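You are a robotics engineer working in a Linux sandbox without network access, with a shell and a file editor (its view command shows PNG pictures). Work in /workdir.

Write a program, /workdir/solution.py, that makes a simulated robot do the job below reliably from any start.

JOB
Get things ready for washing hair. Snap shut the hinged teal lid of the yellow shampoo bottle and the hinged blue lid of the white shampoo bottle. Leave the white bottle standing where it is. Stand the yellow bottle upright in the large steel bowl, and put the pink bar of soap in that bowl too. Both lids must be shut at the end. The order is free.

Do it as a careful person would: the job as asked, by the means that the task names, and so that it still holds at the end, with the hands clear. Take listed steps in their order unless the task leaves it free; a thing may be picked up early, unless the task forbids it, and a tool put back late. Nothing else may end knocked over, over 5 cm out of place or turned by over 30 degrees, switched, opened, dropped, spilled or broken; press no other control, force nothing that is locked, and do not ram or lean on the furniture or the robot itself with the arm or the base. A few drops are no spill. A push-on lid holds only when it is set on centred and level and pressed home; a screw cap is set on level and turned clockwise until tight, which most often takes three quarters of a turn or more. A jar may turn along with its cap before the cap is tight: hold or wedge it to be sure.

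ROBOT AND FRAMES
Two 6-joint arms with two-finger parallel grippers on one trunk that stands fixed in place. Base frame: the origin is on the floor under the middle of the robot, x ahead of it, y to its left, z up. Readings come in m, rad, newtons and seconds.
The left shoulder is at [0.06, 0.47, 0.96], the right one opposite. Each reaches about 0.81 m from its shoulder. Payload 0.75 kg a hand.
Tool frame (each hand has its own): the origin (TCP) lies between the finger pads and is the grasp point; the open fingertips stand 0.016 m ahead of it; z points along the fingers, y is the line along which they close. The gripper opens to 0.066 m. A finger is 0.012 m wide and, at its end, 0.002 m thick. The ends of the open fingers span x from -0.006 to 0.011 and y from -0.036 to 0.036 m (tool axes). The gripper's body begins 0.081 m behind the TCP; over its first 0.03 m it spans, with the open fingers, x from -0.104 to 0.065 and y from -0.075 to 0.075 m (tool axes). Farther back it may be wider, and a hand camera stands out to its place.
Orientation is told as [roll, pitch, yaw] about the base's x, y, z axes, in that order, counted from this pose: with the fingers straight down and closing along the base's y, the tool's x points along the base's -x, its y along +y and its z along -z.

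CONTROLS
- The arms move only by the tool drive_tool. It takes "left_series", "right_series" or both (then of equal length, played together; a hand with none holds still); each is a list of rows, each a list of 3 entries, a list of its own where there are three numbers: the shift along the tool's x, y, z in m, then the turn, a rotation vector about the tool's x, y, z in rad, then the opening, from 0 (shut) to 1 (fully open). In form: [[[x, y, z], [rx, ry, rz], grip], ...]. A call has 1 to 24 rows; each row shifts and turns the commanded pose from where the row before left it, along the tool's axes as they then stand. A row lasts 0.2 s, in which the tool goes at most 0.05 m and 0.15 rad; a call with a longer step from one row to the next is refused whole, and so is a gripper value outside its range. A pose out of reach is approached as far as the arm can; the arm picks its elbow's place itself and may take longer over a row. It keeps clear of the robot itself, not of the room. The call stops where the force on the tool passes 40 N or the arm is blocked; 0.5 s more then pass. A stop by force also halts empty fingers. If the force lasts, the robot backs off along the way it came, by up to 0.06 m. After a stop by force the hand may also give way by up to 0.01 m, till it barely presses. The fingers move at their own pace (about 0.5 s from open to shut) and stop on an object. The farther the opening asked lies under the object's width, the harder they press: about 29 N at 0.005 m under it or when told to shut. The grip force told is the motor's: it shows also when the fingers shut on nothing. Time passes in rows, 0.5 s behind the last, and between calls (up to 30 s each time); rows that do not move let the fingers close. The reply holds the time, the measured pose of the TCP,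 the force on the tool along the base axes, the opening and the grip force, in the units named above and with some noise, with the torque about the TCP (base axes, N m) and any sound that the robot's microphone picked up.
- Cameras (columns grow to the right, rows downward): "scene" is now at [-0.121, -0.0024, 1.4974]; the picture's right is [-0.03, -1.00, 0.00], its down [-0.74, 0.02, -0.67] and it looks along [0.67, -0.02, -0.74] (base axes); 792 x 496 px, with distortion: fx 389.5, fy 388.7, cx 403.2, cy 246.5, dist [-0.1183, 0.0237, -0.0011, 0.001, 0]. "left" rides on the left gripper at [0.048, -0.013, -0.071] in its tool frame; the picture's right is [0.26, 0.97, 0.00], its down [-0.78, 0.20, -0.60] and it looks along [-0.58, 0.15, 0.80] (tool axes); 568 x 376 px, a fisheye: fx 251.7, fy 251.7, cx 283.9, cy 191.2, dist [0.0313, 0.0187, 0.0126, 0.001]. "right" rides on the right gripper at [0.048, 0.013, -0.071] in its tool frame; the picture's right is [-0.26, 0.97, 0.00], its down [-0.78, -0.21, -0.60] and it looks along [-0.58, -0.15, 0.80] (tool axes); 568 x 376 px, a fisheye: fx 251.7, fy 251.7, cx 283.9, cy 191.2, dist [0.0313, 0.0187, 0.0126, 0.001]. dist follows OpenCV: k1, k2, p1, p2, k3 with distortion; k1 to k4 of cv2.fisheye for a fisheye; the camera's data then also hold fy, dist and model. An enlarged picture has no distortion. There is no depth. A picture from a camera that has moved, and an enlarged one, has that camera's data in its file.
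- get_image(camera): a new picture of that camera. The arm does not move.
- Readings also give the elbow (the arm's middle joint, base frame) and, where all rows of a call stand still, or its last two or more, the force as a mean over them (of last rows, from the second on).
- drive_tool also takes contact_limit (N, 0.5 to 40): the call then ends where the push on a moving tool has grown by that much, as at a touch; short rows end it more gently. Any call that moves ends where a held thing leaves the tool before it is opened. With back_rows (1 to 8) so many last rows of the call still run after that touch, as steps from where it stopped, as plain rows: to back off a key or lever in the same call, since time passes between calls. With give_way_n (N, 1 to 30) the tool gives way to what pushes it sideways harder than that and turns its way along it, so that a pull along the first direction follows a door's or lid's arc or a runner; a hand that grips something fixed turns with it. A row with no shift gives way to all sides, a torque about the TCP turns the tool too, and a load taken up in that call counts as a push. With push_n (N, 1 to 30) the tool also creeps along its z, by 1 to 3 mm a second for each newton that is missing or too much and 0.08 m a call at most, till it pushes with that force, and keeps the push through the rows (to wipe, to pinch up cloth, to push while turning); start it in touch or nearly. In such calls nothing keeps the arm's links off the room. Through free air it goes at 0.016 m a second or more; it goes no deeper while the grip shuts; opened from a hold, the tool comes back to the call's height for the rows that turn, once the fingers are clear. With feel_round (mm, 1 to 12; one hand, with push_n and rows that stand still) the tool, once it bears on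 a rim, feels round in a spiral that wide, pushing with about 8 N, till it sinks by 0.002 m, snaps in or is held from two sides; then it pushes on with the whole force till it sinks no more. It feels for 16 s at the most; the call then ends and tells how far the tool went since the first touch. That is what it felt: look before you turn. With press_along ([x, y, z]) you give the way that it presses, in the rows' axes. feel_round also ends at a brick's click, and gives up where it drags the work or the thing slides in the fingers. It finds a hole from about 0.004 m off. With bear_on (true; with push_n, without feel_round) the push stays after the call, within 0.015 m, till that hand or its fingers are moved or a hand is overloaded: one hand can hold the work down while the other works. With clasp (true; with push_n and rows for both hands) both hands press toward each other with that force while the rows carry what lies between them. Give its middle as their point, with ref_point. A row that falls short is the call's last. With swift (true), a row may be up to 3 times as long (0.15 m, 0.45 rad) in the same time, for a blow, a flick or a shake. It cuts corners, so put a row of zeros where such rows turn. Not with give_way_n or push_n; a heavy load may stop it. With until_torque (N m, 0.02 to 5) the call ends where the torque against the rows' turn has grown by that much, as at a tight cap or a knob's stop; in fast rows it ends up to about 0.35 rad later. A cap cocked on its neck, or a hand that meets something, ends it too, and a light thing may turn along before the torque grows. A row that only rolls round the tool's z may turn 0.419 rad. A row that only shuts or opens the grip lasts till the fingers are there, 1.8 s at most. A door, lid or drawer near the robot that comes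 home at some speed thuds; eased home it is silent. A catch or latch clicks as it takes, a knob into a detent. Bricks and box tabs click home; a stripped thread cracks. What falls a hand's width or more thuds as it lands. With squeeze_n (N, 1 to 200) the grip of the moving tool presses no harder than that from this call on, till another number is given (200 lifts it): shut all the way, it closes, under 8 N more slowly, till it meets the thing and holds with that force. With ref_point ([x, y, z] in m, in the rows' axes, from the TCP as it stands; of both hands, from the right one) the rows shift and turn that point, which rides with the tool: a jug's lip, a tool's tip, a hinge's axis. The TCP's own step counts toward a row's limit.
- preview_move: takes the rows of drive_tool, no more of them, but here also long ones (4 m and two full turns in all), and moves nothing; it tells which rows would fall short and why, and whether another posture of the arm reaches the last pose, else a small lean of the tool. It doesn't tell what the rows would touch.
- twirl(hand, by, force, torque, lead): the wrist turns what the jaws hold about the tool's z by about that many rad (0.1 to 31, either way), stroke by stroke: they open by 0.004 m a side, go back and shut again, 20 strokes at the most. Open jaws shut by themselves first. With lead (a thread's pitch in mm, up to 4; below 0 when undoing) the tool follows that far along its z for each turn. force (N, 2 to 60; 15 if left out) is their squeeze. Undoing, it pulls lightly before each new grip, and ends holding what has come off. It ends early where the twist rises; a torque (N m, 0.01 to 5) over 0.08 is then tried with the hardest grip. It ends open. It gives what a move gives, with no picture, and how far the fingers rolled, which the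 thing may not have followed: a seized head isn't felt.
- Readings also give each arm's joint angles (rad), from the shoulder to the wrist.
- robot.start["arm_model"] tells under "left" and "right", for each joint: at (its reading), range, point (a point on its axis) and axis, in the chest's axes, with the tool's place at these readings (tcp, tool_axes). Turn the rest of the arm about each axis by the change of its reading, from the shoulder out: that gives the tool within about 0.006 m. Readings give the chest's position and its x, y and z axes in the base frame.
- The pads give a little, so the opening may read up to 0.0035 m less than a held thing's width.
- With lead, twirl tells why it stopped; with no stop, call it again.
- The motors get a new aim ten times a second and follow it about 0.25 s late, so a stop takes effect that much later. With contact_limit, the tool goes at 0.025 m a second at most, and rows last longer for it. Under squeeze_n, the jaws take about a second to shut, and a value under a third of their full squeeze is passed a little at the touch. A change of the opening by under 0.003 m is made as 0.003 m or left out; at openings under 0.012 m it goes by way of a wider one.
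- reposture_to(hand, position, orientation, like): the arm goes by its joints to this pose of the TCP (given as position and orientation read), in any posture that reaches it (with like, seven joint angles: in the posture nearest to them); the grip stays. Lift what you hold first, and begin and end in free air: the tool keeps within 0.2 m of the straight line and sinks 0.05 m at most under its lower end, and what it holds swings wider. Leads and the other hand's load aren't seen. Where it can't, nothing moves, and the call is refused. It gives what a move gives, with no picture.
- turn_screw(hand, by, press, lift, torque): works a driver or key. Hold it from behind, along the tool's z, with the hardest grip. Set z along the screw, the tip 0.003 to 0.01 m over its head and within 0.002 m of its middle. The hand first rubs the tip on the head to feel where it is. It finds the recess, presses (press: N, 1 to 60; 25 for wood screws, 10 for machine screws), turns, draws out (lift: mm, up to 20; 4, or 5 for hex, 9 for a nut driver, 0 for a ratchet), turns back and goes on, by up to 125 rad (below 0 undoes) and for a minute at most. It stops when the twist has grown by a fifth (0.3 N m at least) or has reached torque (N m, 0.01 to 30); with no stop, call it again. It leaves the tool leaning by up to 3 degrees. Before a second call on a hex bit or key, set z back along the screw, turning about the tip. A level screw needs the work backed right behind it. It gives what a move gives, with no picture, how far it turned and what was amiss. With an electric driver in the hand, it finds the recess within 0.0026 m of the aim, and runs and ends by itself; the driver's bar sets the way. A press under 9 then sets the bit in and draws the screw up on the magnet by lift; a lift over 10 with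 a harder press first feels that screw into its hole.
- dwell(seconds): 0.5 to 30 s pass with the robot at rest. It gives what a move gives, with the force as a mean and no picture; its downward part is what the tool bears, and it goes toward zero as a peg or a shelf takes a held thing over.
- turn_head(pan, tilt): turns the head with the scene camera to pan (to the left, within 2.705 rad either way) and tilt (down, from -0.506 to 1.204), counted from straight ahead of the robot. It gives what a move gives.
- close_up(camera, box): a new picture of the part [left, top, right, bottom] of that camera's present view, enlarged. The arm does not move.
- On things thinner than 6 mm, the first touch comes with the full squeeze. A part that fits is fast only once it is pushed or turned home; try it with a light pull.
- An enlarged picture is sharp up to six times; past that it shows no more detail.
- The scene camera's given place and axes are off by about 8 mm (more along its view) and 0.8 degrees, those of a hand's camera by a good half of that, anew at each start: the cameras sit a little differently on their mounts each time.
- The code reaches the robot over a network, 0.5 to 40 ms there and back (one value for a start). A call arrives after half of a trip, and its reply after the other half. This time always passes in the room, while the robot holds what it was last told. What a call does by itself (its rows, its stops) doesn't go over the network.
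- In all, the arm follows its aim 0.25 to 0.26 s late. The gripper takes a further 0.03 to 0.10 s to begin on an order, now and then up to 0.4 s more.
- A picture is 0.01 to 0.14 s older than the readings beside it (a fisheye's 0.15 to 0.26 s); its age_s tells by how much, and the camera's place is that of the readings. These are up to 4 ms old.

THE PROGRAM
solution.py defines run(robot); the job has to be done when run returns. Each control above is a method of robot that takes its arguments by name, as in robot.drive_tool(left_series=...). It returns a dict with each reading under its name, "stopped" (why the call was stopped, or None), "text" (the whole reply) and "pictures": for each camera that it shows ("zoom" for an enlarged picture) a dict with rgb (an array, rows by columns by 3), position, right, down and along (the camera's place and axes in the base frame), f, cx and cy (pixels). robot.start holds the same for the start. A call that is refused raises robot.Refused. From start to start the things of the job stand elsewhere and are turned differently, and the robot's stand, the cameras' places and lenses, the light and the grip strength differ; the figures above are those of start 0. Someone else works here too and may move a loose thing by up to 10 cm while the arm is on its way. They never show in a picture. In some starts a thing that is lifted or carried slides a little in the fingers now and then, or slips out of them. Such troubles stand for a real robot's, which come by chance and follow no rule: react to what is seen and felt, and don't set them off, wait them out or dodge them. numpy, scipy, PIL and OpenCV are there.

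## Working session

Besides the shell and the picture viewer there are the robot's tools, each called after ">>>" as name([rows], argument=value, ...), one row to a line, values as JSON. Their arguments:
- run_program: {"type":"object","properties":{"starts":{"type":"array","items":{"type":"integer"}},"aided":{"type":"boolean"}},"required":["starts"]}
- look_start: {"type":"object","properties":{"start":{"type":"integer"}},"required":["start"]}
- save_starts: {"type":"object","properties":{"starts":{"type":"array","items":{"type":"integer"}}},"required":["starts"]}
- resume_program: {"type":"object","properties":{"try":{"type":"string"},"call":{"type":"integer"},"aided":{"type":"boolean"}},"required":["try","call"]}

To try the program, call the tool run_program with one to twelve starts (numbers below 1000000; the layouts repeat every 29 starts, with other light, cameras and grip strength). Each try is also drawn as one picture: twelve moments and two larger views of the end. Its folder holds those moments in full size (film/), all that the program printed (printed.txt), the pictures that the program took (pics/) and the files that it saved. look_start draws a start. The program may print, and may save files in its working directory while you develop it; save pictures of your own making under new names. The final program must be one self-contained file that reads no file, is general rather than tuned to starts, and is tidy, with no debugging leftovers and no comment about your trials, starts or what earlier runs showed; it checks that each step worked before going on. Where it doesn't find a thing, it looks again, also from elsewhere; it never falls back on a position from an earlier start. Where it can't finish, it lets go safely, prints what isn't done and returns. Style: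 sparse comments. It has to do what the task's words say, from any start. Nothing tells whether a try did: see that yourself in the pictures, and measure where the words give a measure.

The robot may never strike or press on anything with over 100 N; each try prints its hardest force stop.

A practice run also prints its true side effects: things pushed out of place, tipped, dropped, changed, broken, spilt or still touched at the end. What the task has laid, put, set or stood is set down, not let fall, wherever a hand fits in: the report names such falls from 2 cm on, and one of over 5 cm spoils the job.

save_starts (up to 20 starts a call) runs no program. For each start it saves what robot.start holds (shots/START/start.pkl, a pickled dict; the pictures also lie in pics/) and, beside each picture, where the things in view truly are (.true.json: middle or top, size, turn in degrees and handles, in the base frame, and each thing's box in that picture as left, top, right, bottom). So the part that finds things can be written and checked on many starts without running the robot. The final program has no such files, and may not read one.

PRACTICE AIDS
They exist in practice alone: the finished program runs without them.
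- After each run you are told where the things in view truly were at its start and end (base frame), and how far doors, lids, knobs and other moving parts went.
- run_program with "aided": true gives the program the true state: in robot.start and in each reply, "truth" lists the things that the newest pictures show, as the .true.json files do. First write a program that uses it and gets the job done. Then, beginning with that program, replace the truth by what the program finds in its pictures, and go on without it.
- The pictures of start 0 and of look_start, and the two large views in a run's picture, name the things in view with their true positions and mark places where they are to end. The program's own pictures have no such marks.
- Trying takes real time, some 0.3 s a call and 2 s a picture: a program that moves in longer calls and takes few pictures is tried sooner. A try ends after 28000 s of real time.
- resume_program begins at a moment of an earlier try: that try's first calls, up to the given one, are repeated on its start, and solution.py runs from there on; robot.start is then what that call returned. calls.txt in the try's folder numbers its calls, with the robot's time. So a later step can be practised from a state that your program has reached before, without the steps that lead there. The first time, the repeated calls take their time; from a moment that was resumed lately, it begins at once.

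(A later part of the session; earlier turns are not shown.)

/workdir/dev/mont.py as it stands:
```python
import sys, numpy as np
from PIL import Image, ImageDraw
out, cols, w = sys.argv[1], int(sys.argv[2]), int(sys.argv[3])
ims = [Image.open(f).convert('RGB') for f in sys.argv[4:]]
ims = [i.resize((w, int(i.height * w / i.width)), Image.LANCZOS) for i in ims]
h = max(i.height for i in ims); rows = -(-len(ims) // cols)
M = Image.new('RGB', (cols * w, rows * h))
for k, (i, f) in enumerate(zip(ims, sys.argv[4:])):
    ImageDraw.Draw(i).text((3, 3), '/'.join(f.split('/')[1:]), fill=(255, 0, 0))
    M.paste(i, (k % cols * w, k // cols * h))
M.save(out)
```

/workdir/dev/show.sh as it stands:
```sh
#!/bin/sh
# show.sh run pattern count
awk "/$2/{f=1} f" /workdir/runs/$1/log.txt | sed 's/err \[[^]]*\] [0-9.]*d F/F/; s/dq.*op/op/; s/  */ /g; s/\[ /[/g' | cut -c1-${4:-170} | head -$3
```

```bash
cd /workdir/dev; sed -n 260,500p f_job.py
```

```text
                choice = compose(Pose(0, rot(turn * UP)), grasp)
                cost = room.cost(arm, approach(compose(soap, choice), steep), 0.006)
                options.append((cost + lay_cost + 10 * abs(back) + 0.2 * (back * tilt < 0) + 0.1 * steep, (choice, steep)))
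        return cheapest(options, "take the soap")

    def plan_meeting(self, giver, taker):
        """Where the giver holds the soap out over the bowl, and the taker's grasp of it."""
        room, options, grasp = self.room(), [], self.plan_takeover(taker)[1]
        for flip in (X, Y, UP, 0 * UP):
            choice = compose(Pose(0, rot(np.pi * flip)), grasp)
            taking = compose(giver.held, choice)
            gap = cKDTree(giver.body).query(put(taker.body, taking))[0].min()
            if gap < 0.005 or taking.R[2, 2] > 0:
                continue
            for x, azimuth, roll in product((0.52, 0.48, 0.44), np.radians(np.arange(50, 111, 10)), (-1, 1)):
                place = np.array([x, 0, 1.14])
                give = hand_at(place, aim(-giver.sign * azimuth, np.pi / 2, roll * np.pi / 2), giver.held.p)
                cost = room.cost(giver, approach(give), 0.02) + room.cost(taker, approach(compose(give, taking)), 0.02)
                options.append((cost + 0.3 * abs(azimuth - 1.4) + 5 * abs(x - self.things["bowl"].p[0]) - 40 * gap,
                                (give, choice)))
        return min(options, key=lambda option: option[0], default=(np.inf, None))

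    def hand_over(self, giver, taker, give, grasp):
        self.room().travel(giver, give)
        self.check_hold(giver)
        self.things["soap"] = compose(giver.pose, giver.held)
        self.close_in(taker, "soap", lambda soap: approach(compose(soap, grasp)))
        self.grasp(taker, "soap")
        taker.taken_at = Pose(np.array([0.38, 0.42 * taker.sign, TABLE + 0.025]), aim(0, 0.4))
        giver.set_grip(1.0)
        giver.holds = None
        giver.move(backed(giver.pose, 0.08), step=0.015)
        self.park(giver)
        self.check_hold(taker)

    def lay_way(self, arm):
        goal = cheapest([self.plan_lay(arm, arm.held)], "lay the soap into the bowl")
        top = self.things["bowl"].p[2] + 0.03 - put(SOAP, compose(goal, arm.held))[:, 2].min()
        return [arm.reachable(shifted(goal, rise * UP)) for rise in (top, 0.6 * top, 0.025, 0)]

    def lay_soap(self, arm):
        self.room().travel(arm, self.lay_way(arm)[0])
        self.check_hold(arm)
        self.eyes.check_bowl()
        way = self.lay_way(arm)
        arm.move(*way[:3], step=0.02)
        arm.move(way[3], step=0.007, touching=True)
        self.release(arm)
        arm.move(way[2], step=0.015)
        slack = (0.02, 0.02, 0.004, 0.15, 0.15, 0.4, 0.01)
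        with suppress(Trouble):
            self.things["soap"] = self.eyes.measure(arm, "soap", self.things["soap"], slack)
        arm.move(way[1], way[0], step=0.02)

    def deliver_soap(self, arm):
        other = self.other(arm)
        if self.plan_takeover(other)[0] + HANDOVER_COST < self.plan_lay(arm, arm.held)[0]:
            cost, meeting = self.plan_meeting(arm, other)
            if cost < np.inf:
                self.hand_over(arm, other, *meeting)
                arm = other
        self.lay_soap(arm)

    def take_soap(self, attempt):
        arm = self.nearer_arm("soap")
        grasp, steep = self.plan_soap(arm)
        self.close_in(arm, "soap", lambda soap: approach(compose(level(soap), grasp), steep))
        self.grasp(arm, "soap")
        arm.move(approach(arm.pose, steep)[0], step=0.015)
        self.check_hold(arm)
        self.deliver_soap(arm)

    # The yellow bottle

    def stand_way(self, arm, held, swing, side):
        """Poses that lower the bottle beside the soap and shove that aside; and how far it is shoved."""
        bowl = self.things["bowl"]
        R = rot((arm.azimuth(bowl.p) + swing - bearing(held.R[2])) * UP)
        away, entry = side * R[:, 0], 0.0
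        if self.eyes.in_bowl("soap"):
            soap = self.things["soap"]
            away = side * heading(bearing(soap.R[:, 0]) + np.pi / 2)
            entry = max(0.0, (soap.p - bowl.p) @ away + 0.036 + (BODY @ R.T @ away).max())
        final, way = min(entry, 0.016), []
        for offset in np.linspace(entry, final, 3):
            bottle = Pose(bowl.p + offset * away, R)
            way.append(compose(shifted(bottle, rise_needed(put(BODY, bottle), bowl, 0.005) * UP), inverse(held)))
        top = bowl.p[2] + 0.02 + BOTTLE_HEIGHT - compose(way[0], held).p[2]
        above = [arm.reachable(shifted(way[0], part * top * UP), LOADED_REACH) for part in (1, 0.6, 0.25)]
        return above + way, entry - final

    def plan_stand(self, arm, held, room, before):
        options = []
        for swing, side in product(np.radians([0, -12, 12]), (-1, 1)):
            way, shove = self.stand_way(arm, held, swing, side)
            strain = max(0, max(map(arm.stretch, way[3:])) - 0.535)
            drawn_in = norm((way[0].p - way[3].p)[:2])
            cost = room.cost(arm, before + way, 0.008) + 40 * shove + 10 * drawn_in + 15 * strain + 3 * abs(swing)
            options.append((cost, (swing, side)))
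        return min(options, key=lambda option: option[0])

    def lifted(self, arm, hand):
        return arm.reachable(shifted(hand, (RIM + 0.02 - TABLE) * UP), LOADED_REACH)

    def plan_bottle(self, arm):
        """The grasp of the cap that lets the bottle end broadside to the soap."""
        bottle, room, options = level(self.things["yellow bottle"]), self.room("yellow bottle"), []
        for swing, tilt in product(np.radians(np.arange(-90, 91, 15)), np.radians([56, 63, 70, 77])):
            hand = hand_at(bottle.p - 0.006 * UP, aim(arm.azimuth(bottle.p) + swing, tilt))
            grasp, before = compose(inverse(bottle), hand), approach(hand) + [self.lifted(arm, hand)]
            if room.cost(arm, before, 0.012) < np.inf:
                options.append((self.plan_stand(arm, inverse(grasp), room, before)[0] + 0.15 * swing ** 2, grasp))
        return cheapest(options, "take the yellow bottle")

    def take_bottle(self, attempt):
        arm = self.nearer_arm("yellow bottle")
        grasp = self.plan_bottle(arm)
        self.close_in(arm, "yellow bottle", lambda bottle: approach(compose(level(bottle), grasp)))
        self.grasp(arm, "yellow bottle")
        arm.move(shifted(arm.taken_at, 0.02 * UP), step=0.008)
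        self.check_hold(arm)
        if inverse(arm.held).p[2] > 0.002:
            self.set_down(arm, 0.03)
            raise Trouble("the yellow bottle slid down in the fingers")
        arm.move(self.lifted(arm, arm.taken_at), step=0.015)
        self.stand_bottle(arm)

    def stand_bottle(self, arm):
        room = self.room()
        plan = cheapest([self.plan_stand(arm, arm.held, room, [])], "stand the yellow bottle in the bowl")
        top = self.stand_way(arm, arm.held, *plan)[0][0]
        if abs(arm.q[3]) < 2 and room.cost(arm, [arm.reachable(arm.pose), top], 0.008) < 4:
            arm.move(top, step=0.02)
        else:
            room.travel(arm, top)
        self.check_hold(arm)
        self.eyes.check_bowl()
        self.eyes.measure_load(arm)
        way = self.stand_way(arm, arm.held, *plan)[0]
        arm.move(*way[:3], step=0.015)
        arm.move(way[3], step=0.008)
        with suppress(ForceStop):
            arm.move(*way[4:], step=0.005, touching=True)
        if not arm.settle(0.025) or norm((arm.pose.p - way[-1].p)[:2]) > 0.015 or arm.pose.p[2] > way[-1].p[2] + 0.01:
            raise Trouble("the yellow bottle does not come down on the floor of the bowl")
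        self.release(arm)
        arm.move(shifted(backed(arm.pose, 0.06), 0.01 * UP), step=0.01)

    # The whole job

    def withdraw(self, arm):
        """Bring a hand into free air after a step has ended or broken off."""
        if arm.holds and arm.opening < 0.025:
            arm.holds = None
        if arm.holds:
            rise = RIM + 0.02 - surface(arm.holds, compose(arm.pose, arm.held))[:, 2].min()
            if rise > 0.01:
                arm.move(*[arm.reachable(shifted(arm.pose, part * rise * UP), LOADED_REACH) for part in (0.3, 0.6, 1)],
                         step=0.012)
            return
        if arm.grip < 1:
            arm.set_grip(1.0)
        room = self.room()
        if room.clearance(arm, [arm.q]) < 0.02:
            goals = [arm.reachable(approach(arm.pose, steep)[0]) for steep in (0, 0.5, 1)]
            tracks = [arm.straight([goal], arm.q, 0.012) for goal in goals]
            arm.follow(max(tracks, key=lambda track: sum(room.clearance(arm, [q]) for q in track)))
        self.park(arm)

    def search(self):
        """Look for what is missing with the head turned, then with the hands."""
        for pan in (0.35, -0.35):
            if self.missing:
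                self.robot.turn_head(pan=pan, tilt=0.9)
                self.missing = self.eyes.survey(self.missing)
                self.robot.turn_head(pan=0, tilt=0.8)
        for arm in self.arms:
            for x, y, azimuth, tilt in ((0.3, 0.3, 0.0, 0.0), (0.47, 0.33, -1.1, 0.2)):
                if self.missing and not any(other.holds for other in self.arms):
                    lookout = Pose(np.array([x, y * arm.sign, 1.15]), aim(azimuth * arm.sign, tilt))
                    self.room().travel(arm, arm.reachable(lookout, LOADED_REACH))
                    self.missing = self.eyes.survey(self.missing, arm.side)
            if not arm.holds:
                self.park(arm)

    def take_stock(self):
        for arm in self.arms:
            self.withdraw(arm)
        if any(arm.holds for arm in self.arms):
            self.missing = self.eyes.survey(["bowl"] + ["soap"] * self.eyes.in_bowl("soap"))[:1]
            self.missing = [name for name in self.missing if name == "bowl"]
        else:
            self.missing = self.eyes.survey(["bowl", *LIDDED, "soap"])
        self.search()
        self.snapped -= {name for name in LIDDED if name in self.things and self.things[name].lid > 0.3}

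    def steps_left(self):
        """What remains to be done: its wording, the things it needs in sight, and how."""
        steps = [(f"bring the {arm.holds} into the bowl", ["bowl"],
                  lambda attempt, arm=arm: (self.deliver_soap if arm.holds == "soap" else self.stand_bottle)(arm))
                 for arm in self.arms if arm.holds]
        if steps:
            return steps
        steps = [(f"snap the {name}'s lid shut", [name], partial(self.shut, name))
                 for name in LIDDED if name not in self.snapped]
        if "soap" in self.missing or not self.eyes.in_bowl("soap"):
            steps.append(("put the soap in the bowl", ["soap", "bowl"], self.take_soap))
        name = "yellow bottle"
        if name in self.missing or not self.eyes.in_bowl(name) or lean(self.things[name]) > 0.12:
            steps.append(("stand the yellow bottle in the bowl", [name, "bowl"], self.take_bottle))
        return steps

    def put_back(self, arm):
        """Set down on the table what cannot be brought into the bowl."""
        self.room().travel(arm, self.lifted(arm, arm.taken_at))
        arm.move(shifted(arm.taken_at, 0.015 * UP), step=0.012)
        self.set_down(arm, 0.04)

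    def work(self):
        """Take the next step; tells whether there was one that may still succeed."""
        self.take_stock()
        for what, needs, step in self.steps_left():
            if self.failures[what] < TRIES and not set(needs) & set(self.missing):
                self.failures[what] += 1
                step(self.failures[what] - 1)
                return True
        loaded = [arm for arm in self.arms if arm.holds]
        for arm in loaded:
            self.put_back(arm)
        return bool(loaded)
```

>>> run_program(starts=[24,103,2,105,107,108,109,110,111,112], aided=true)

```text
start 24: the program ran to its end; ended at 141 s after 112 calls; force stops 0; side effects: shampoo is still touched; shampoo lid is still touched; picture: runs/022_start24/film.png
truly, at the start (base frame, m): shampoo bottle flip lid middle [0.502, -0.24, 1.066], turned to 100.0 degrees (shut 0.0, open 150.0); junior shampoo bottle flip lid middle [0.425, 0.347, 1.064], turned to 110.0 degrees (shut 0.0, open 150.0); junior shampoo bottle middle [0.422, 0.316, 0.947], turned -6.0 degrees; steel mixing bowl middle [0.504, -0.022, 0.912], turned 87.0 degrees; bar of soap middle [0.447, 0.203, 0.865], turned -84.0 degrees; shampoo bottle middle [0.53, -0.24, 0.947], turned 90.0 degrees
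truly, at the end (base frame, m): shampoo bottle flip lid middle [0.53, -0.24, 1.05], turned to -0.0 degrees (shut 0.0, open 150.0); junior shampoo bottle flip lid middle [0.511, 0.013, 1.195], turned to 0.1 degrees (shut 0.0, open 150.0); junior shampoo bottle middle [0.503, 0.022, 1.093], turned -51.0 degrees; steel mixing bowl middle [0.504, -0.022, 0.912], turned 87.0 degrees; bar of soap middle [0.498, -0.025, 0.869], turned -46.0 degrees; funnel middle [0.714, -0.054, 0.963], turned -100.0 degrees; shampoo bottle middle [0.53, -0.24, 0.947], turned 90.0 degrees; cobalt dropper bottle middle [0.715, -0.049, 0.907], turned -90.0 degrees; small mixing bowl middle [0.753, 0.048, 0.886], turned -90.0 degrees; bottle cap middle [0.818, 0.107, 0.946], turned -80.0 degrees; right bulb wall of the blue bottle middle [0.754, -0.117, 0.884], slid to -0.0 (shut 0.0, open 0.004); left bulb wall of the blue bottle middle [0.755, -0.122, 0.884], slid to -0.0 (shut 0.0, open 0.004); tablespoon measure middle [0.807, -0.053, 0.871], turned 27.0 degrees; lavender oil bottle middle [0.818, 0.107, 0.91], turned -80.0 degrees; dropper middle [0.804, -0.112, 0.876], turned -81.0 degrees; bottle cap middle [0.87, 0.123, 0.946], turned 22.0 degrees
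truly, parts that move: shampoo bottle flip lid turns from 0 (shut) to 150 (open) degrees: 100 at the start, -0 to 100 on the way, -0 at the end; junior shampoo bottle flip lid turns from 0 (shut) to 150 (open) degrees: 110 at the start, -0 to 110 on the way, 0.1 at the end; right table drawer slides from 0 (shut) to 320 (open) mm: 0 at the start, 0 to 0 on the way, 0 at the end; left bulb wall of the blue bottle slides from 0 (shut) to 4 (open) mm: -0 at the start, -0 to -0 on the way, -0 at the end; left table drawer slides from 0 (shut) to 320 (open) mm: 0 at the start, 0 to 0 on the way, 0 at the end; left bulb wall of the serum bottle slides from 0 (shut) to 4 (open) mm: -0 at the start, -0 to -0 on the way, -0 at the end; right bulb wall of the blue bottle slides from 0 (shut) to 4 (open) mm: -0 at the start, -0 to -0 on the way, -0 at the end
Trouble: the left arm has no clear way
Trouble: the left arm cannot reach there
CRASH TypeError("can't multiply sequence by non-int of type 'numpy.bool'")

start 103: the program ran to its end; ended at 156 s after 121 calls; force stops 0; side effects: none; picture: runs/022_start103/film.png
truly, at the start (base frame, m): shampoo bottle flip lid middle [0.452, -0.29, 1.066], turned to 100.0 degrees (shut 0.0, open 150.0); junior shampoo bottle flip lid middle [0.518, 0.294, 1.064], turned to 110.0 degrees (shut 0.0, open 150.0); junior shampoo bottle middle [0.548, 0.286, 0.947], turned 74.0 degrees; steel mixing bowl middle [0.42, -0.079, 0.912], turned -176.0 degrees; bar of soap middle [0.349, 0.168, 0.865], turned -110.0 degrees; shampoo bottle middle [0.48, -0.29, 0.947], turned 90.0 degrees
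truly, at the end (base frame, m): shampoo bottle flip lid middle [0.48, -0.29, 1.05], turned to -0.0 degrees (shut 0.0, open 150.0); junior shampoo bottle flip lid middle [0.397, -0.085, 1.054], turned to -0.0 degrees (shut 0.0, open 150.0); junior shampoo bottle middle [0.397, -0.085, 0.951], turned 125.0 degrees; steel mixing bowl middle [0.42, -0.079, 0.912], turned -176.0 degrees; bar of soap middle [0.447, -0.07, 0.869], turned -68.0 degrees; shampoo bottle middle [0.48, -0.29, 0.947], turned 90.0 degrees
truly, parts that move: shampoo bottle flip lid turns from 0 (shut) to 150 (open) degrees: 100 at the start, -0 to 100 on the way, -0 at the end; junior shampoo bottle flip lid turns from 0 (shut) to 150 (open) degrees: 110 at the start, -0 to 110 on the way, -0 at the end; right table drawer slides from 0 (shut) to 320 (open) mm: 0 at the start, 0 to 0 on the way, 0 at the end; left bulb wall of the blue bottle slides from 0 (shut) to 4 (open) mm: -0 at the start, -0 to -0 on the way, -0 at the end; right bulb wall of the blue bottle slides from 0 (shut) to 4 (open) mm: -0 at the start, -0 to -0 on the way, -0 at the end; left table drawer slides from 0 (shut) to 320 (open) mm: 0 at the start, 0 to 0 on the way, 0 at the end; left bulb wall of the serum bottle slides from 0 (shut) to 4 (open) mm: -0 at the start, -0 to -0 on the way, -0 at the end; right bulb wall of the serum bottle slides from 0 (shut) to 4 (open) mm: -0 at the start, -0 to -0 on the way, -0 at the end
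Done.

start 2: the program ran to its end; ended at 272 s after 213 calls; force stops 0; side effects: none; picture: runs/022_start2/film.png
truly, at the start (base frame, m): shampoo bottle flip lid middle [0.452, -0.29, 1.066], turned to 100.0 degrees (shut 0.0, open 150.0); junior shampoo bottle flip lid middle [0.558, 0.253, 1.064], turned to 110.0 degrees (shut 0.0, open 150.0); junior shampoo bottle middle [0.527, 0.245, 0.947], turned -76.0 degrees; steel mixing bowl middle [0.422, -0.066, 0.912], turned 176.0 degrees; bar of soap middle [0.358, 0.247, 0.865], turned -94.0 degrees; shampoo bottle middle [0.48, -0.29, 0.947], turned 90.0 degrees; bottle cap middle [0.675, 0.39, 0.94], turned -72.0 degrees; left bulb wall of the serum bottle middle [0.641, 0.663, 0.948], slid to -0.0 (shut 0.0, open 0.004); right bulb wall of the serum bottle middle [0.639, 0.667, 0.948], slid to -0.0 (shut 0.0, open 0.004)
truly, at the end (base frame, m): shampoo bottle flip lid middle [0.48, -0.29, 1.05], turned to -0.0 degrees (shut 0.0, open 150.0); junior shampoo bottle flip lid middle [0.404, -0.082, 1.054], turned to -0.0 degrees (shut 0.0, open 150.0); junior shampoo bottle middle [0.403, -0.082, 0.951], turned -83.0 degrees; steel mixing bowl middle [0.424, -0.065, 0.912], turned 176.0 degrees; bar of soap middle [0.45, -0.053, 0.869], turned -65.0 degrees; shampoo bottle middle [0.48, -0.29, 0.947], turned 90.0 degrees
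truly, parts that move: shampoo bottle flip lid turns from 0 (shut) to 150 (open) degrees: 100 at the start, 0 to 100 on the way, -0 at the end; junior shampoo bottle flip lid turns from 0 (shut) to 150 (open) degrees: 110 at the start, -0 to 110 on the way, -0 at the end; left bulb wall of the serum bottle slides from 0 (shut) to 4 (open) mm: -0 at the start, -0 to -0 on the way, -0 at the end; right bulb wall of the serum bottle slides from 0 (shut) to 4 (open) mm: -0 at the start, -0 to -0 on the way, -0 at the end; right table drawer slides from 0 (shut) to 320 (open) mm: 0 at the start, 0 to 0 on the way, 0 at the end; right bulb wall of the blue bottle slides from 0 (shut) to 4 (open) mm: -0 at the start, -0 to -0 on the way, -0 at the end; left bulb wall of the blue bottle slides from 0 (shut) to 4 (open) mm: -0 at the start, -0 to -0 on the way, -0 at the end; left table drawer slides from 0 (shut) to 320 (open) mm: 0 at the start, 0 to 0 on the way, 0 at the end
Trouble: the yellow bottle slid down in the fingers
Done.

start 105: the program ran to its end; ended at 197 s after 160 calls; force stops 0; side effects: bar of soap was let fall 3 cm into its place; picture: runs/022_start105/film.png
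truly, at the start (base frame, m): shampoo bottle flip lid middle [0.602, -0.24, 1.066], turned to 100.0 degrees (shut 0.0, open 150.0); junior shampoo bottle flip lid middle [0.631, 0.308, 1.064], turned to 110.0 degrees (shut 0.0, open 150.0); junior shampoo bottle middle [0.634, 0.277, 0.947], turned 5.0 degrees; steel mixing bowl middle [0.602, -0.018, 0.912], turned 3.0 degrees; bar of soap middle [0.487, 0.325, 0.865], turned -114.0 degrees
truly, at the end (base frame, m): shampoo bottle flip lid middle [0.63, -0.24, 1.05], turned to -0.0 degrees (shut 0.0, open 150.0); junior shampoo bottle flip lid middle [0.596, 0.005, 1.054], turned to -0.0 degrees (shut 0.0, open 150.0); junior shampoo bottle middle [0.595, 0.005, 0.951], turned 30.0 degrees; steel mixing bowl middle [0.602, -0.018, 0.912], turned 3.0 degrees; bar of soap middle [0.619, -0.041, 0.869], turned 35.0 degrees
truly, parts that move: shampoo bottle flip lid turns from 0 (shut) to 150 (open) degrees: 100 at the start, -0 to 100 on the way, -0 at the end; junior shampoo bottle flip lid turns from 0 (shut) to 150 (open) degrees: 110 at the start, -0 to 110 on the way, -0 at the end; right table drawer slides from 0 (shut) to 320 (open) mm: 0 at the start, 0 to 0 on the way, 0 at the end; left bulb wall of the blue bottle slides from 0 (shut) to 4 (open) mm: -0 at the start, -0 to -0 on the way, -0 at the end; right bulb wall of the blue bottle slides from 0 (shut) to 4 (open) mm: -0 at the start, -0 to -0 on the way, -0 at the end; left table drawer slides from 0 (shut) to 320 (open) mm: 0 at the start, 0 to 0 on the way, 0 at the end; left bulb wall of the serum bottle slides from 0 (shut) to 4 (open) mm: -0 at the start, -0 to -0 on the way, -0 at the end
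Done.

start 107: the program ran to its end; ended at 182 s after 142 calls; force stops 0; side effects: none; picture: runs/022_start107/film.png
truly, at the start (base frame, m): shampoo bottle flip lid middle [0.402, -0.34, 1.066], turned to 100.0 degrees (shut 0.0, open 150.0); junior shampoo bottle flip lid middle [0.433, 0.262, 1.064], turned to 110.0 degrees (shut 0.0, open 150.0); junior shampoo bottle middle [0.402, 0.265, 0.947], turned -95.0 degrees; steel mixing bowl middle [0.357, -0.122, 0.912], turned -86.0 degrees; bar of soap middle [0.334, 0.144, 0.865], turned -100.0 degrees; shampoo bottle middle [0.43, -0.34, 0.947], turned 90.0 degrees; left bulb wall of the serum bottle middle [0.591, 0.613, 0.948], slid to -0.0 (shut 0.0, open 0.004); right bulb wall of the serum bottle middle [0.589, 0.617, 0.948], slid to -0.0 (shut 0.0, open 0.004); dropper middle [0.59, 0.615, 0.898], turned -70.0 degrees; bottle cap middle [0.625, 0.34, 0.94], turned -72.0 degrees; bottle cap middle [0.645, 0.515, 0.925], turned -65.0 degrees; hair oil bottle middle [0.59, 0.615, 0.889], turned -70.0 degrees; teaspoon measure middle [0.608, -0.535, 0.852], turned -8.0 degrees; right table drawer middle [0.458, -0.45, 0.751], slid to 0.0 (shut 0.0, open 0.32); half-teaspoon measure middle [0.605, -0.586, 0.852], turned -2.0 degrees; vanilla extract bottle middle [0.625, 0.34, 0.897], turned -72.0 degrees
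truly, at the end (base frame, m): shampoo bottle flip lid middle [0.43, -0.34, 1.05], turned to -0.0 degrees (shut 0.0, open 150.0); junior shampoo bottle flip lid middle [0.33, -0.13, 1.054], turned to -0.0 degrees (shut 0.0, open 150.0); junior shampoo bottle middle [0.33, -0.13, 0.951], turned -64.0 degrees; steel mixing bowl middle [0.357, -0.122, 0.912], turned -86.0 degrees; bar of soap middle [0.382, -0.121, 0.869], turned -77.0 degrees; shampoo bottle middle [0.43, -0.34, 0.947], turned 90.0 degrees; right bulb wall of the serum bottle middle [0.589, 0.617, 0.948], slid to -0.0 (shut 0.0, open 0.004); left bulb wall of the serum bottle middle [0.591, 0.613, 0.948], slid to -0.0 (shut 0.0, open 0.004)
truly, parts that move: shampoo bottle flip lid turns from 0 (shut) to 150 (open) degrees: 100 at the start, -0 to 100 on the way, -0 at the end; junior shampoo bottle flip lid turns from 0 (shut) to 150 (open) degrees: 110 at the start, -0 to 110 on the way, -0 at the end; left bulb wall of the serum bottle slides from 0 (shut) to 4 (open) mm: -0 at the start, -0 to -0 on the way, -0 at the end; right bulb wall of the serum bottle slides from 0 (shut) to 4 (open) mm: -0 at the start, -0 to -0 on the way, -0 at the end; right table drawer slides from 0 (shut) to 320 (open) mm: 0 at the start, 0 to 0 on the way, 0 at the end; right bulb wall of the blue bottle slides from 0 (shut) to 4 (open) mm: -0 at the start, -0 to -0 on the way, -0 at the end; left bulb wall of the blue bottle slides from 0 (shut) to 4 (open) mm: -0 at the start, -0 to -0 on the way, -0 at the end; left table drawer slides from 0 (shut) to 320 (open) mm: 0 at the start, 0 to 0 on the way, 0 at the end
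Trouble: the soap is not where it was
Done.

start 108: the program ran to its end; ended at 189 s after 148 calls; force stops 5, the hardest at 40 N; side effects: shampoo is still touched; picture: runs/022_start108/film.png
truly, at the start (base frame, m): shampoo bottle flip lid middle [0.552, -0.29, 1.066], turned to 100.0 degrees (shut 0.0, open 150.0); junior shampoo bottle flip lid middle [0.601, 0.249, 1.064], turned to 110.0 degrees (shut 0.0, open 150.0); junior shampoo bottle middle [0.613, 0.22, 0.947], turned 23.0 degrees; steel mixing bowl middle [0.57, -0.05, 0.912], turned -90.0 degrees; bar of soap middle [0.449, 0.125, 0.865], turned 3.0 degrees; shampoo bottle middle [0.58, -0.29, 0.947], turned 90.0 degrees
truly, at the end (base frame, m): shampoo bottle flip lid middle [0.58, -0.29, 1.05], turned to -0.0 degrees (shut 0.0, open 150.0); junior shampoo bottle flip lid middle [0.529, 0.02, 1.181], turned to -0.0 degrees (shut 0.0, open 150.0); junior shampoo bottle middle [0.525, 0.023, 1.078], turned 32.0 degrees; steel mixing bowl middle [0.571, -0.049, 0.912], turned -90.0 degrees; bar of soap middle [0.59, -0.062, 0.869], turned -145.0 degrees; funnel middle [0.764, -0.104, 0.963], turned -100.0 degrees; cobalt dropper bottle middle [0.765, -0.099, 0.907], turned -90.0 degrees; shampoo bottle middle [0.58, -0.29, 0.947], turned 90.0 degrees; small mixing bowl middle [0.803, -0.002, 0.886], turned -90.0 degrees; bottle cap middle [0.868, 0.057, 0.946], turned -80.0 degrees; lavender oil bottle middle [0.868, 0.057, 0.91], turned -80.0 degrees; right bulb wall of the blue bottle middle [0.804, -0.167, 0.884], slid to -0.0 (shut 0.0, open 0.004); left bulb wall of the blue bottle middle [0.805, -0.172, 0.884], slid to -0.0 (shut 0.0, open 0.004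); tablespoon measure middle [0.857, -0.103, 0.871], turned 27.0 degrees
truly, parts that move: shampoo bottle flip lid turns from 0 (shut) to 150 (open) degrees: 100 at the start, -0 to 100 on the way, -0 at the end; junior shampoo bottle flip lid turns from 0 (shut) to 150 (open) degrees: 110 at the start, -0 to 110 on the way, -0 at the end; right table drawer slides from 0 (shut) to 320 (open) mm: 0 at the start, 0 to 0 on the way, 0 at the end; left bulb wall of the blue bottle slides from 0 (shut) to 4 (open) mm: -0 at the start, -0 to -0 on the way, -0 at the end; right bulb wall of the blue bottle slides from 0 (shut) to 4 (open) mm: -0 at the start, -0 to -0 on the way, -0 at the end; left table drawer slides from 0 (shut) to 320 (open) mm: 0 at the start, 0 to 0 on the way, 0 at the end; left bulb wall of the serum bottle slides from 0 (shut) to 4 (open) mm: -0 at the start, -0 to -0 on the way, -0 at the end
Trouble: the yellow bottle does not come down on the floor of the bowl
Trouble: the left arm did not get there: stopped in row 4 (left hand): the force on the tool passed its limit at 40 N (the readings are from after the stop); the commanded pose is now the measured one
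Trouble: the left arm did not get there: stopped in row 4 (left hand): the force on the tool passed its limit at 40 N (the readings are from after the stop); the commanded pose is now the measured one
CRASH TypeError("can't multiply sequence by non-int of type 'numpy.bool'")

start 109: the program ran to its end; ended at 179 s after 139 calls; force stops 0; side effects: none; picture: runs/022_start109/film.png
truly, at the start (base frame, m): shampoo bottle flip lid middle [0.602, -0.34, 1.066], turned to 100.0 degrees (shut 0.0, open 150.0); junior shampoo bottle flip lid middle [0.546, 0.238, 1.064], turned to 110.0 degrees (shut 0.0, open 150.0); junior shampoo bottle middle [0.568, 0.26, 0.947], turned 135.0 degrees; steel mixing bowl middle [0.561, -0.099, 0.912], turned -14.0 degrees; bar of soap middle [0.49, 0.145, 0.865], turned -112.0 degrees; shampoo bottle middle [0.63, -0.34, 0.947], turned 90.0 degrees
truly, at the end (base frame, m): shampoo bottle flip lid middle [0.63, -0.34, 1.05], turned to -0.0 degrees (shut 0.0, open 150.0); junior shampoo bottle flip lid middle [0.545, -0.085, 1.054], turned to -0.0 degrees (shut 0.0, open 150.0); junior shampoo bottle middle [0.545, -0.085, 0.951], turned 52.0 degrees; steel mixing bowl middle [0.562, -0.098, 0.912], turned -15.0 degrees; bar of soap middle [0.588, -0.113, 0.869], turned -121.0 degrees
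truly, parts that move: shampoo bottle flip lid turns from 0 (shut) to 150 (open) degrees: 100 at the start, -0 to 100 on the way, -0 at the end; junior shampoo bottle flip lid turns from 0 (shut) to 150 (open) degrees: 110 at the start, -0 to 110 on the way, -0 at the end; right table drawer slides from 0 (shut) to 320 (open) mm: 0 at the start, 0 to 0 on the way, 0 at the end; left bulb wall of the blue bottle slides from 0 (shut) to 4 (open) mm: -0 at the start, -0 to -0 on the way, -0 at the end; left table drawer slides from 0 (shut) to 320 (open) mm: 0 at the start, 0 to 0 on the way, 0 at the end; left bulb wall of the serum bottle slides from 0 (shut) to 4 (open) mm: -0 at the start, -0 to -0 on the way, -0 at the end; right bulb wall of the serum bottle slides from 0 (shut) to 4 (open) mm: -0 at the start, -0 to -0 on the way, -0 at the end; right bulb wall of the blue bottle slides from 0 (shut) to 4 (open) mm: -0 at the start, -0 to -0 on the way, -0 at the end
Done.

start 110: the program ran to its end; ended at 177 s after 140 calls; force stops 0; side effects: none; picture: runs/022_start110/film.png
truly, at the start (base frame, m): shampoo bottle flip lid middle [0.502, -0.24, 1.066], turned to 100.0 degrees (shut 0.0, open 150.0); junior shampoo bottle flip lid middle [0.535, 0.215, 1.064], turned to 110.0 degrees (shut 0.0, open 150.0); junior shampoo bottle middle [0.505, 0.225, 0.947], turned -108.0 degrees; steel mixing bowl middle [0.472, -0.011, 0.912], turned 160.0 degrees; bar of soap middle [0.385, 0.291, 0.865], turned -125.0 degrees; shampoo bottle middle [0.53, -0.24, 0.947], turned 90.0 degrees
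truly, at the end (base frame, m): shampoo bottle flip lid middle [0.531, -0.24, 1.05], turned to -0.0 degrees (shut 0.0, open 150.0); junior shampoo bottle flip lid middle [0.487, 0.009, 1.054], turned to -0.0 degrees (shut 0.0, open 150.0); junior shampoo bottle middle [0.487, 0.01, 0.951], turned -60.0 degrees; steel mixing bowl middle [0.472, -0.011, 0.912], turned 160.0 degrees; bar of soap middle [0.447, -0.026, 0.869], turned 121.0 degrees
truly, parts that move: shampoo bottle flip lid turns from 0 (shut) to 150 (open) degrees: 100 at the start, -0 to 100 on the way, -0 at the end; junior shampoo bottle flip lid turns from 0 (shut) to 150 (open) degrees: 110 at the start, -0 to 110 on the way, -0 at the end; right table drawer slides from 0 (shut) to 320 (open) mm: 0 at the start, 0 to 0 on the way, 0 at the end; left bulb wall of the blue bottle slides from 0 (shut) to 4 (open) mm: -0 at the start, -0 to -0 on the way, -0 at the end; left table drawer slides from 0 (shut) to 320 (open) mm: 0 at the start, 0 to 0 on the way, 0 at the end; left bulb wall of the serum bottle slides from 0 (shut) to 4 (open) mm: -0 at the start, -0 to -0 on the way, -0 at the end; right bulb wall of the blue bottle slides from 0 (shut) to 4 (open) mm: -0 at the start, -0 to -0 on the way, -0 at the end
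Trouble: the soap is not where it was
Done.

start 111: the program ran to its end; ended at 161 s after 126 calls; force stops 0; side effects: none; picture: runs/022_start111/film.png
truly, at the start (base frame, m): shampoo bottle flip lid middle [0.502, -0.24, 1.066], turned to 100.0 degrees (shut 0.0, open 150.0); junior shampoo bottle flip lid middle [0.425, 0.347, 1.064], turned to 110.0 degrees (shut 0.0, open 150.0); junior shampoo bottle middle [0.422, 0.316, 0.947], turned -6.0 degrees; steel mixing bowl middle [0.504, -0.022, 0.912], turned 87.0 degrees; bar of soap middle [0.447, 0.203, 0.865], turned -84.0 degrees; shampoo bottle middle [0.53, -0.24, 0.947], turned 90.0 degrees
truly, at the end (base frame, m): shampoo bottle flip lid middle [0.53, -0.24, 1.05], turned to -0.0 degrees (shut 0.0, open 150.0); junior shampoo bottle flip lid middle [0.521, -0.01, 1.054], turned to -0.0 degrees (shut 0.0, open 150.0); junior shampoo bottle middle [0.521, -0.01, 0.951], turned -49.0 degrees; steel mixing bowl middle [0.504, -0.022, 0.912], turned 87.0 degrees; bar of soap middle [0.482, -0.043, 0.869], turned -46.0 degrees
truly, parts that move: shampoo bottle flip lid turns from 0 (shut) to 150 (open) degrees: 100 at the start, -0 to 100 on the way, -0 at the end; junior shampoo bottle flip lid turns from 0 (shut) to 150 (open) degrees: 110 at the start, -0 to 110 on the way, -0 at the end; right table drawer slides from 0 (shut) to 320 (open) mm: 0 at the start, 0 to 0 on the way, 0 at the end; left bulb wall of the blue bottle slides from 0 (shut) to 4 (open) mm: -0 at the start, -0 to -0 on the way, -0 at the end; left table drawer slides from 0 (shut) to 320 (open) mm: 0 at the start, 0 to 0 on the way, 0 at the end; left bulb wall of the serum bottle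 slides from 0 (shut) to 4 (open) mm: -0 at the start, -0 to -0 on the way, -0 at the end; right bulb wall of the blue bottle slides from 0 (shut) to 4 (open) mm: -0 at the start, -0 to -0 on the way, -0 at the end
Trouble: the left arm has no clear way
Done.

start 112: the program ran to its end; ended at 190 s after 160 calls; force stops 0; side effects: none; picture: runs/022_start112/film.png
truly, at the start (base frame, m): shampoo bottle flip lid middle [0.552, -0.29, 1.066], turned to 100.0 degrees (shut 0.0, open 150.0); junior shampoo bottle flip lid middle [0.661, 0.319, 1.064], turned to 110.0 degrees (shut 0.0, open 150.0); junior shampoo bottle middle [0.646, 0.291, 0.947], turned -29.0 degrees; steel mixing bowl middle [0.54, -0.048, 0.912], turned 168.0 degrees; bar of soap middle [0.503, 0.225, 0.865], turned 91.0 degrees; shampoo bottle middle [0.58, -0.29, 0.947], turned 90.0 degrees
truly, at the end (base frame, m): shampoo bottle flip lid middle [0.58, -0.29, 1.05], turned to -0.0 degrees (shut 0.0, open 150.0); junior shampoo bottle flip lid middle [0.522, -0.035, 1.054], turned to -0.0 degrees (shut 0.0, open 150.0); junior shampoo bottle middle [0.522, -0.035, 0.951], turned -112.0 degrees; steel mixing bowl middle [0.542, -0.047, 0.912], turned 168.0 degrees; bar of soap middle [0.57, -0.055, 0.869], turned 74.0 degrees
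truly, parts that move: shampoo bottle flip lid turns from 0 (shut) to 150 (open) degrees: 100 at the start, -0 to 100 on the way, -0 at the end; junior shampoo bottle flip lid turns from 0 (shut) to 150 (open) degrees: 110 at the start, -0 to 110 on the way, -0 at the end; right table drawer slides from 0 (shut) to 320 (open) mm: 0 at the start, 0 to 0 on the way, 0 at the end; left bulb wall of the blue bottle slides from 0 (shut) to 4 (open) mm: -0 at the start, -0 to -0 on the way, -0 at the end; right bulb wall of the blue bottle slides from 0 (shut) to 4 (open) mm: -0 at the start, -0 to -0 on the way, -0 at the end; left bulb wall of the serum bottle slides from 0 (shut) to 4 (open) mm: -0 at the start, -0 to -0 on the way, -0 at the end; left table drawer slides from 0 (shut) to 320 (open) mm: 0 at the start, 0 to 0 on the way, 0 at the end
Trouble: the left arm did not get there: it fell short
Done.
```

```bash
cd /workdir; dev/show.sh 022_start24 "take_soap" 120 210
```

```text
> take_soap 0
> plan_soap
< plan_soap 1.0s (Pose(p=([-0.003, 0. , 0.006]), R=([[0.991, -0. , -0.131], [-0. , -1. , 0. ], [-0.131, 0. , -0.991]]), lid=0.0), 0)
 #68 l t=86.2 to [0.441 0.211 0.95 ] F [-7. 4. 2.] q [1.51 0.1 1.23 -0.87] op 0.066 
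 fit23 soap q=0.98 p [0.443 0.21 0.871] yaw 94 up [6.8 -3.6] lid 0 moved [1.6 5.6 1.7] | err [-3.5 6.8 5.6] -1.7d lid 0 0.0s
 fit24 soap q=0.97 p [0.443 0.21 0.871] yaw 94 up [7. -3.5] lid 0 moved [-0. 0.3 -0. ] | err [-3.5 7.1 5.6] -1.7d lid 0 0.0s
 #71 l t=88.0 to [0.443 0.211 0.907] F [3. -2. 6.] q [1.56 0.12 1.12 -1. ] op 0.066 
 fit25 soap q=0.97 p [0.446 0.21 0.87 ] yaw 94 up [8.4 -1.3] lid 0 moved [2.5 0.3 -0.8] | err [-1. 7.4 4.7] -1.8d lid 0 0.0s
 #73 l t=89.6 to [0.446 0.207 0.876] F [4. -0. 6.] q [1.59 0.12 1.04 -1. ] op 0.066 
> grasp soap
 #74 grip 0.0 0.0533 26.7 s[0.442, 0.203, 0.865] y-85 t5
 #75 l t=92.9 to [0.443 0.215 0.948] F [-0. -0. -10.] q [1.49 0.11 1.23 -1. ] op 0.0533 s[0.445, 0.215, 0.939] y-84 t5
 fit26 soap q=0.97 p [0.447 0.22 0.941] yaw 95 up [5.4 0.6] lid 0 moved [-1.8 -2.4 -3.3] | err [1.6 5.3 1.6] -1.5d lid 0 0.0s
> deliver_soap
> lay_soap
< lay_soap TROUBLE the left arm has no clear way
< deliver_soap TROUBLE the left arm has no clear way
< take_soap TROUBLE the left arm has no clear way
> take_stock
 #77 l t=95.2 to [0.446 0.218 1.019] F [-0. 1. -10.] q [1.31 0.1 1.46 -0.96] op 0.0533 s[0.445, 0.216, 1.014] y-83 t5
 survey: missing [] score 0.66 shift [0.001 0.014 0.031] bowl err [-1. 2.] 
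> deliver_soap
> lay_soap
 #80 l t=98.8 to [0.47 0.017 1.038] F [-13. 16. -8.] q [0.67 -0.01 1.35 -0. ] op 0.0533 s[0.464, 0.003, 1.027] y-47 t20
 fit27 soap q=0.94 p [0.469 0.012 1.025] yaw 131 up [-7.1 17. ] lid 0 moved [-0.7 0.5 -0.8] | err [5.2 9.4 -2. ] -2.1d lid 0 0.0s
 survey: missing [] score 0.60 shift [0.001 0.014 0.03 ] bowl err [-1. 2.] 
 #84 l t=101.9 to [0.5 -0.017 0.909] F [-19. 21. -2.] q [0.71 0.01 1.11 0. ] op 0.0533 s[0.493, -0.024, 0.903] y-46 t20
 #85 l t=103.5 to [0.502 -0.02 0.884] F [-12. 13. 2.] q [0.74 -0.01 1.05 0. ] op 0.0533 s[0.497, -0.025, 0.877] y-46 t16
> release
 #86 grip 1.0 0.066 0.1 s[0.498, -0.025, 0.869] y-46 t0
 #87 l t=106.6 to [0.5 -0.017 0.909] F [-2. 2. -8.] q [0.72 -0. 1.09 -0.01] op 0.066 
 fit28 soap q=0.67 p [0.477 0.001 0.884] yaw 146 up [6. 9.7] lid 0 moved [-26.5 16.1 8.5] | err [-21.3 25.8 14.6] 12.1d lid 0 0.0s
 #89 l t=109.2 to [0.47 0.017 1.038] F [9. -10. -0.] q [0.66 0. 1.36 0. ] op 0.066 
> take_stock
 #90 l t=114.2 to [0.25 0.52 1.2 ] F [9. 1. 9.] q [1.51 0.02 2.05 -0.29] op 0.066 
 fit29 white bottle q=1.00 p [0.525 -0.237 1.05 ] yaw 2 up [2.6 0.8] lid 4 moved [0. -0.1 1.6] | err [-4.8 3.1 4.7] 1.8d lid -0.0 0.1s
 fit30 yellow bottle q=0.99 p [0.42 0.318 1.05 ] yaw -95 up [1. 0.5] lid 3 moved [-1.8 -1. 3.2] | err [-1.9 3.1 5. ] 0.3d lid -0.0 0.1s
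 fit31 soap q=1.00 p [0.484 -0.022 0.884] yaw 133 up [6.1 8.2] lid 0 moved [4.8 -23.6 0. ] | err [-14.4 2.7 14.6] -1.3d lid 0 0.0s
 survey: missing [] score 0.65 shift [0.001 0.014 0.032] bowl err [1. 3.] 
> take_bottle 0
> plan_bottle
< plan_bottle 6.9s Pose(p=([0. , 0.001, -0.003]), R=([[-0.019, -0.999, 0.038], [-0.454, 0.043, 0.89 ], [-0.891, 0. , -0.454]]), lid=0.0)
 #96 l t=126.4 to [0.355 0.327 1.081] F [7. -7. 4.] q [2.42 -1.09 0.66 1.32] op 0.066 
 fit32 yellow bottle q=0.92 p [0.418 0.331 1.041] yaw -91 up [-10. -3.3] lid 105 moved [-1.8 13.1 -9.1] | err [-3.6 16.2 -4.1] 5.1d lid -0.0 0.1s
 fit33 yellow bottle q=0.93 p [0.418 0.331 1.041] yaw -91 up [-10.3 -3.3] lid 104 moved [-0.2 0. 0. ] | err [-3.9 16.2 -4.1] 5.0d lid -0.0 0.1s
 #99 l t=128.5 to [0.393 0.333 1.051] F [-10. 4. -2.] q [2.41 -1.29 0.57 1.56] op 0.066 
 fit34 yellow bottle q=0.95 p [0.427 0.33 1.04 ] yaw -92 up [-3.2 -3. ] lid 3 moved [8.8 -1. -0.5] | err [4.9 15.2 -4.6] 4.0d lid -0.0 0.1s
 fit35 yellow bottle q=0.90 p [0.428 0.331 1.04 ] yaw -91 up [-1. -2.7] lid 4 moved [1.4 0.4 -0.6] | err [6.3 15.6 -5.3] 4.7d lid -0.0 0.1s
 #102 l t=130.3 to [0.43 0.331 1.036] F [-10. 4. -2.] q [2.36 -1.45 0.47 1.69] op 0.066 
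> grasp yellow bottle
 #103 grip 0.0 0.0394 26.9 y[0.419, 0.306, 0.949] y-7 t7 ylid 0.0
 #104 l t=133.2 to [0.431 0.33 1.055] F [4. 1. -11.] q [2.31 -1.3 0.49 1.53] op 0.0394 y[0.421, 0.307, 0.966] y-7 t7
 fit36 yellow bottle q=0.76 p [0.436 0.332 1.061] yaw -107 up [-4.9 4.8] lid 3 moved [6.2 0.6 5.7] | err [11.5 13.9 1.2] -10.0d lid 0.0 0.0s
 #106 l t=135.8 to [0.431 0.33 1.18 ] F [2. 1. -12.] q [1.95 -0.75 0.73 0.86] op 0.0394 y[0.421, 0.312, 1.102] y-6 t7
> stand_bottle
 #107 l t=140.2 to [0.52 0.026 1.18 ] F [-20. 18. -18.] q [0.82 0.1 0.88 -0.22] op 0.0394 y[0.503, 0.022, 1.094] y-51 t7 ylid 0.1
 fit37 yellow bottle q=0.72 p [0.533 0.013 1.19 ] yaw -161 up [5.3 -2.9] lid 3 moved [11.1 -5.6 2.6] | err [21.9 -1.1 -0.5] -19.9d lid 0.1 0.1s
 survey: missing [] score 0.60 shift [0.001 0.014 0.03 ] bowl err [-2. 3.] y[0.503, 0.022, 1.093] y-51 t7
 fit38 yellow bottle q=0.75 p [0.55 0.017 1.184] yaw -139 up [23.4 -5.1] lid 4 moved [17.3 4.2 -5.1] | err [39.3 3.1 -5.5] 2.0d lid 0.1 0.0s
< stand_bottle TROUBLE the left arm cannot reach there
< take_bottle TROUBLE the left arm cannot reach there
> take_stock
Traceback (most recent call last):
 File "solution.py", line 1307, in run
 try: _run(Spy(robot))
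 ~~~~^^^^^^^^^^^^
 File "solution.py", line 1206, in run
 if not job.work():
 ~~~~~~~~^^
 File "solution.py", line 1189, in work
 self.take_stock()
 ~~~~~~~~~~~~~~~^^
 File "solution.py", line 1289, in g
 try: r = f(self, *a, **k)
 ~^^^^^^^^^^^^^^^
 File "solution.py", line 1158, in take_stock
 self.missing = self.eyes.survey(["bowl"] + ["soap"] * self.eyes.in_bowl("soap"))[:1]
 ~~~~~~~~~^~~~~~~~~~~~~~~~~~~~~~~~~~~
TypeError: can't multiply sequence by non-int of type 'numpy.bool'
```

```bash
cd /workdir; dev/show.sh 022_start108 "take_bottle" 90 210
```

```text
> take_bottle 0
> plan_bottle
< plan_bottle 2.0s Pose(p=([0.001, 0. , -0.003]), R=([[-0.441, -0.239, 0.865], [-0.109, 0.971, 0.213], [-0.891, 0. , -0.454]]), lid=0.0)
 #120 l t=152.7 to [0.572 0.269 1.079] F [3. 2. 6.] q [1.58 1.12 0.8 -1.44] op 0.066 
 fit40 yellow bottle q=0.84 p [0.624 0.24 1.061] yaw -61 up [-1.6 5.8] lid 1 moved [13.9 24.7 12.4] | err [11.1 21.6 15.9] 5.6d lid -0.0 0.1s
 fit41 yellow bottle q=0.85 p [0.623 0.24 1.061] yaw -60 up [-1.4 5.9] lid 1 moved [-1.6 0.1 0.1] | err [9.5 21.7 16. ] 7.0d lid -0.0 0.1s
 #123 l t=154.5 to [0.605 0.259 1.071] F [-17. 5. -5.] q [1.53 1.08 0.62 -1.29] op 0.066 
 #124 l t=155.6 to [0.605 0.259 1.071] F [2. -1. 6.] q [1.53 1.08 0.62 -1.31] op 0.066 
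 fit42 yellow bottle q=0.98 p [0.62 0.24 1.059] yaw -61 up [-0.7 5.5] lid 4 moved [-3. -0.9 -2.1] | err [6.5 20.9 13.8] 6.2d lid -0.0 0.1s
 #126 l t=157.1 to [0.621 0.239 1.056] F [-18. 6. -3.] q [1.48 1.1 0.58 -1.31] op 0.066 
> grasp yellow bottle
 #127 grip 0.0 0.0389 22.1 
 #128 l t=159.9 to [0.621 0.237 1.076] F [-2. 0. -12.] q [1.43 1.02 0.62 -1.23] op 0.0389 y[0.611, 0.221, 0.956] y23 t1
 fit43 yellow bottle q=0.87 p [0.615 0.24 1.068] yaw -68 up [-0.9 4.8] lid 5 moved [-4.3 1.3 -0.8] | err [0.7 21. 14.7] -0.8d lid -0.0 0.0s
 #130 l t=162.7 to [0.621 0.237 1.201] F [-26. 7. -17.] q [0.98 0.66 0.91 -0.74] op 0.0389 y[0.619, 0.233, 1.09] y27 t2
> stand_bottle
 #131 l t=166.3 to [0.513 0.02 1.187] F [-20. 21. -19.] q [0.83 -0.01 0.86 -0.05] op 0.0389 y[0.514, 0.031, 1.079] y29 t7
 fit44 yellow bottle q=0.85 p [0.508 0.022 1.19 ] yaw -67 up [-0.3 -0.2] lid 5 moved [0.6 -0.1 -0.3] | err [-6.4 4.1 12.2] -5.8d lid -0.0 0.0s
 survey: missing [] score 0.60 shift [0.015 0.005 -0.007] bowl err [3. -2.] 
 fit45 yellow bottle q=0.90 p [0.492 0.016 1.188] yaw -68 up [-3.8 -6.6] lid 5 moved [-16.1 -5.3 -1.9] | err [-22.5 -1.2 10.3] -6.6d lid -0.0 0.0s
 #137 l t=169.5 to [0.556 0.001 1.103] F [5. -4. 5.] q [0.94 0.1 0.58 -0.02] op 0.0389 y[0.551, -0.001, 0.991] y31 t4
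 #138 l t=171.2 to [0.556 0.001 1.075] F [24. -21. 3.] q [1.05 0.06 0.48 0.02] op 0.0389 s[0.585, -0.044, 0.869] y-145 t180 y[0.549, -0.006, 0.964] y31 t2
 #139 l t=174.3 to [0.584 -0.035 1.051] F [-25. 25. -9.] q [0.68 0.05 0.61 0.03] op 0.0388 s[0.59, -0.061, 0.869] y-145 t180 y[0.571, -0.029, 0.953] y32 t9
 #140 nudge [585.3 -36.2 1062.4] [13. -13. 10.] s[0.59, -0.062, 0.869] y-145 t180 y[0.571, -0.029, 0.953] y32 t10
 #141 nudge [585.8 -36.5 1062.3] [12. -12. 11.] y[0.571, -0.03, 0.953] y32 t10
< stand_bottle TROUBLE the yellow bottle does not come down on the floor of the bowl
< take_bottle TROUBLE the yellow bottle does not come down on the floor of the bowl
> take_stock
 !! call 142 stopped in row 4 (left hand): the force on the tool passed its limit at 40 N (the readings are from after the stop); the commanded pose is now the measured one None [-25.6, 23.2, -12.6] [-0.5, 0.7,
 !! call 143 stopped in row 4 (left hand): the force on the tool passed its limit at 40 N (the readings are from after the stop); the commanded pose is now the measured one None [-7.7, 6.1, -3.0] [-1.2, 1.4, -1
< take_stock TROUBLE the left arm did not get there: stopped in row 4 (left hand): the force on the tool passed its limit at 40 N (the readings are from after the stop); the commanded pose is now the measured o
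> take_stock
 !! call 144 stopped in row 4 (left hand): the force on the tool passed its limit at 40 N (the readings are from after the stop); the commanded pose is now the measured one None [-16.7, 16.7, -6.2] [-0.4, 0.9, 
 !! call 145 stopped in row 4 (left hand): the force on the tool passed its limit at 40 N (the readings are from after the stop); the commanded pose is now the measured one None [-2.6, 1.9, -0.6] [-0.7, 0.8, -0
< take_stock TROUBLE the left arm did not get there: stopped in row 4 (left hand): the force on the tool passed its limit at 40 N (the readings are from after the stop); the commanded pose is now the measured o
> take_stock
 !! call 146 stopped in row 4 (left hand): the force on the tool passed its limit at 40 N (the readings are from after the stop); the commanded pose is now the measured one None [-16.1, 13.3, -6.4] [-0.3, 1.2, 
 #148 l t=188.7 to [0.526 0.02 1.188] F [15. -14. 1.] q [0.84 0.02 0.79 0.04] op 0.0388 y[0.525, 0.023, 1.078] y32 t3
Traceback (most recent call last):
 File "solution.py", line 1307, in run
 try: _run(Spy(robot))
 ~~~~^^^^^^^^^^^^
 File "solution.py", line 1206, in run
 if not job.work():
 ~~~~~~~~^^
 File "solution.py", line 1189, in work
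 self.take_stock()
 ~~~~~~~~~~~~~~~^^
 File "solution.py", line 1289, in g
 try: r = f(self, *a, **k)
 ~^^^^^^^^^^^^^^^
 File "solution.py", line 1158, in take_stock
 self.missing = self.eyes.survey(["bowl"] + ["soap"] * self.eyes.in_bowl("soap"))[:1]
 ~~~~~~~~~^~~~~~~~~~~~~~~~~~~~~~~~~~~
TypeError: can't multiply sequence by non-int of type 'numpy.bool'
```

```bash
cd /workdir; python dev/mont.py /tmp/m.png 3 560 runs/022_start24/fit32.jpg runs/022_start24/fit35.jpg runs/022_start24/fit36.jpg runs/022_start24/fit37.jpg runs/022_start24/fit38.jpg runs/022_start108/fit45.jpg
```

```text
(no output)
```

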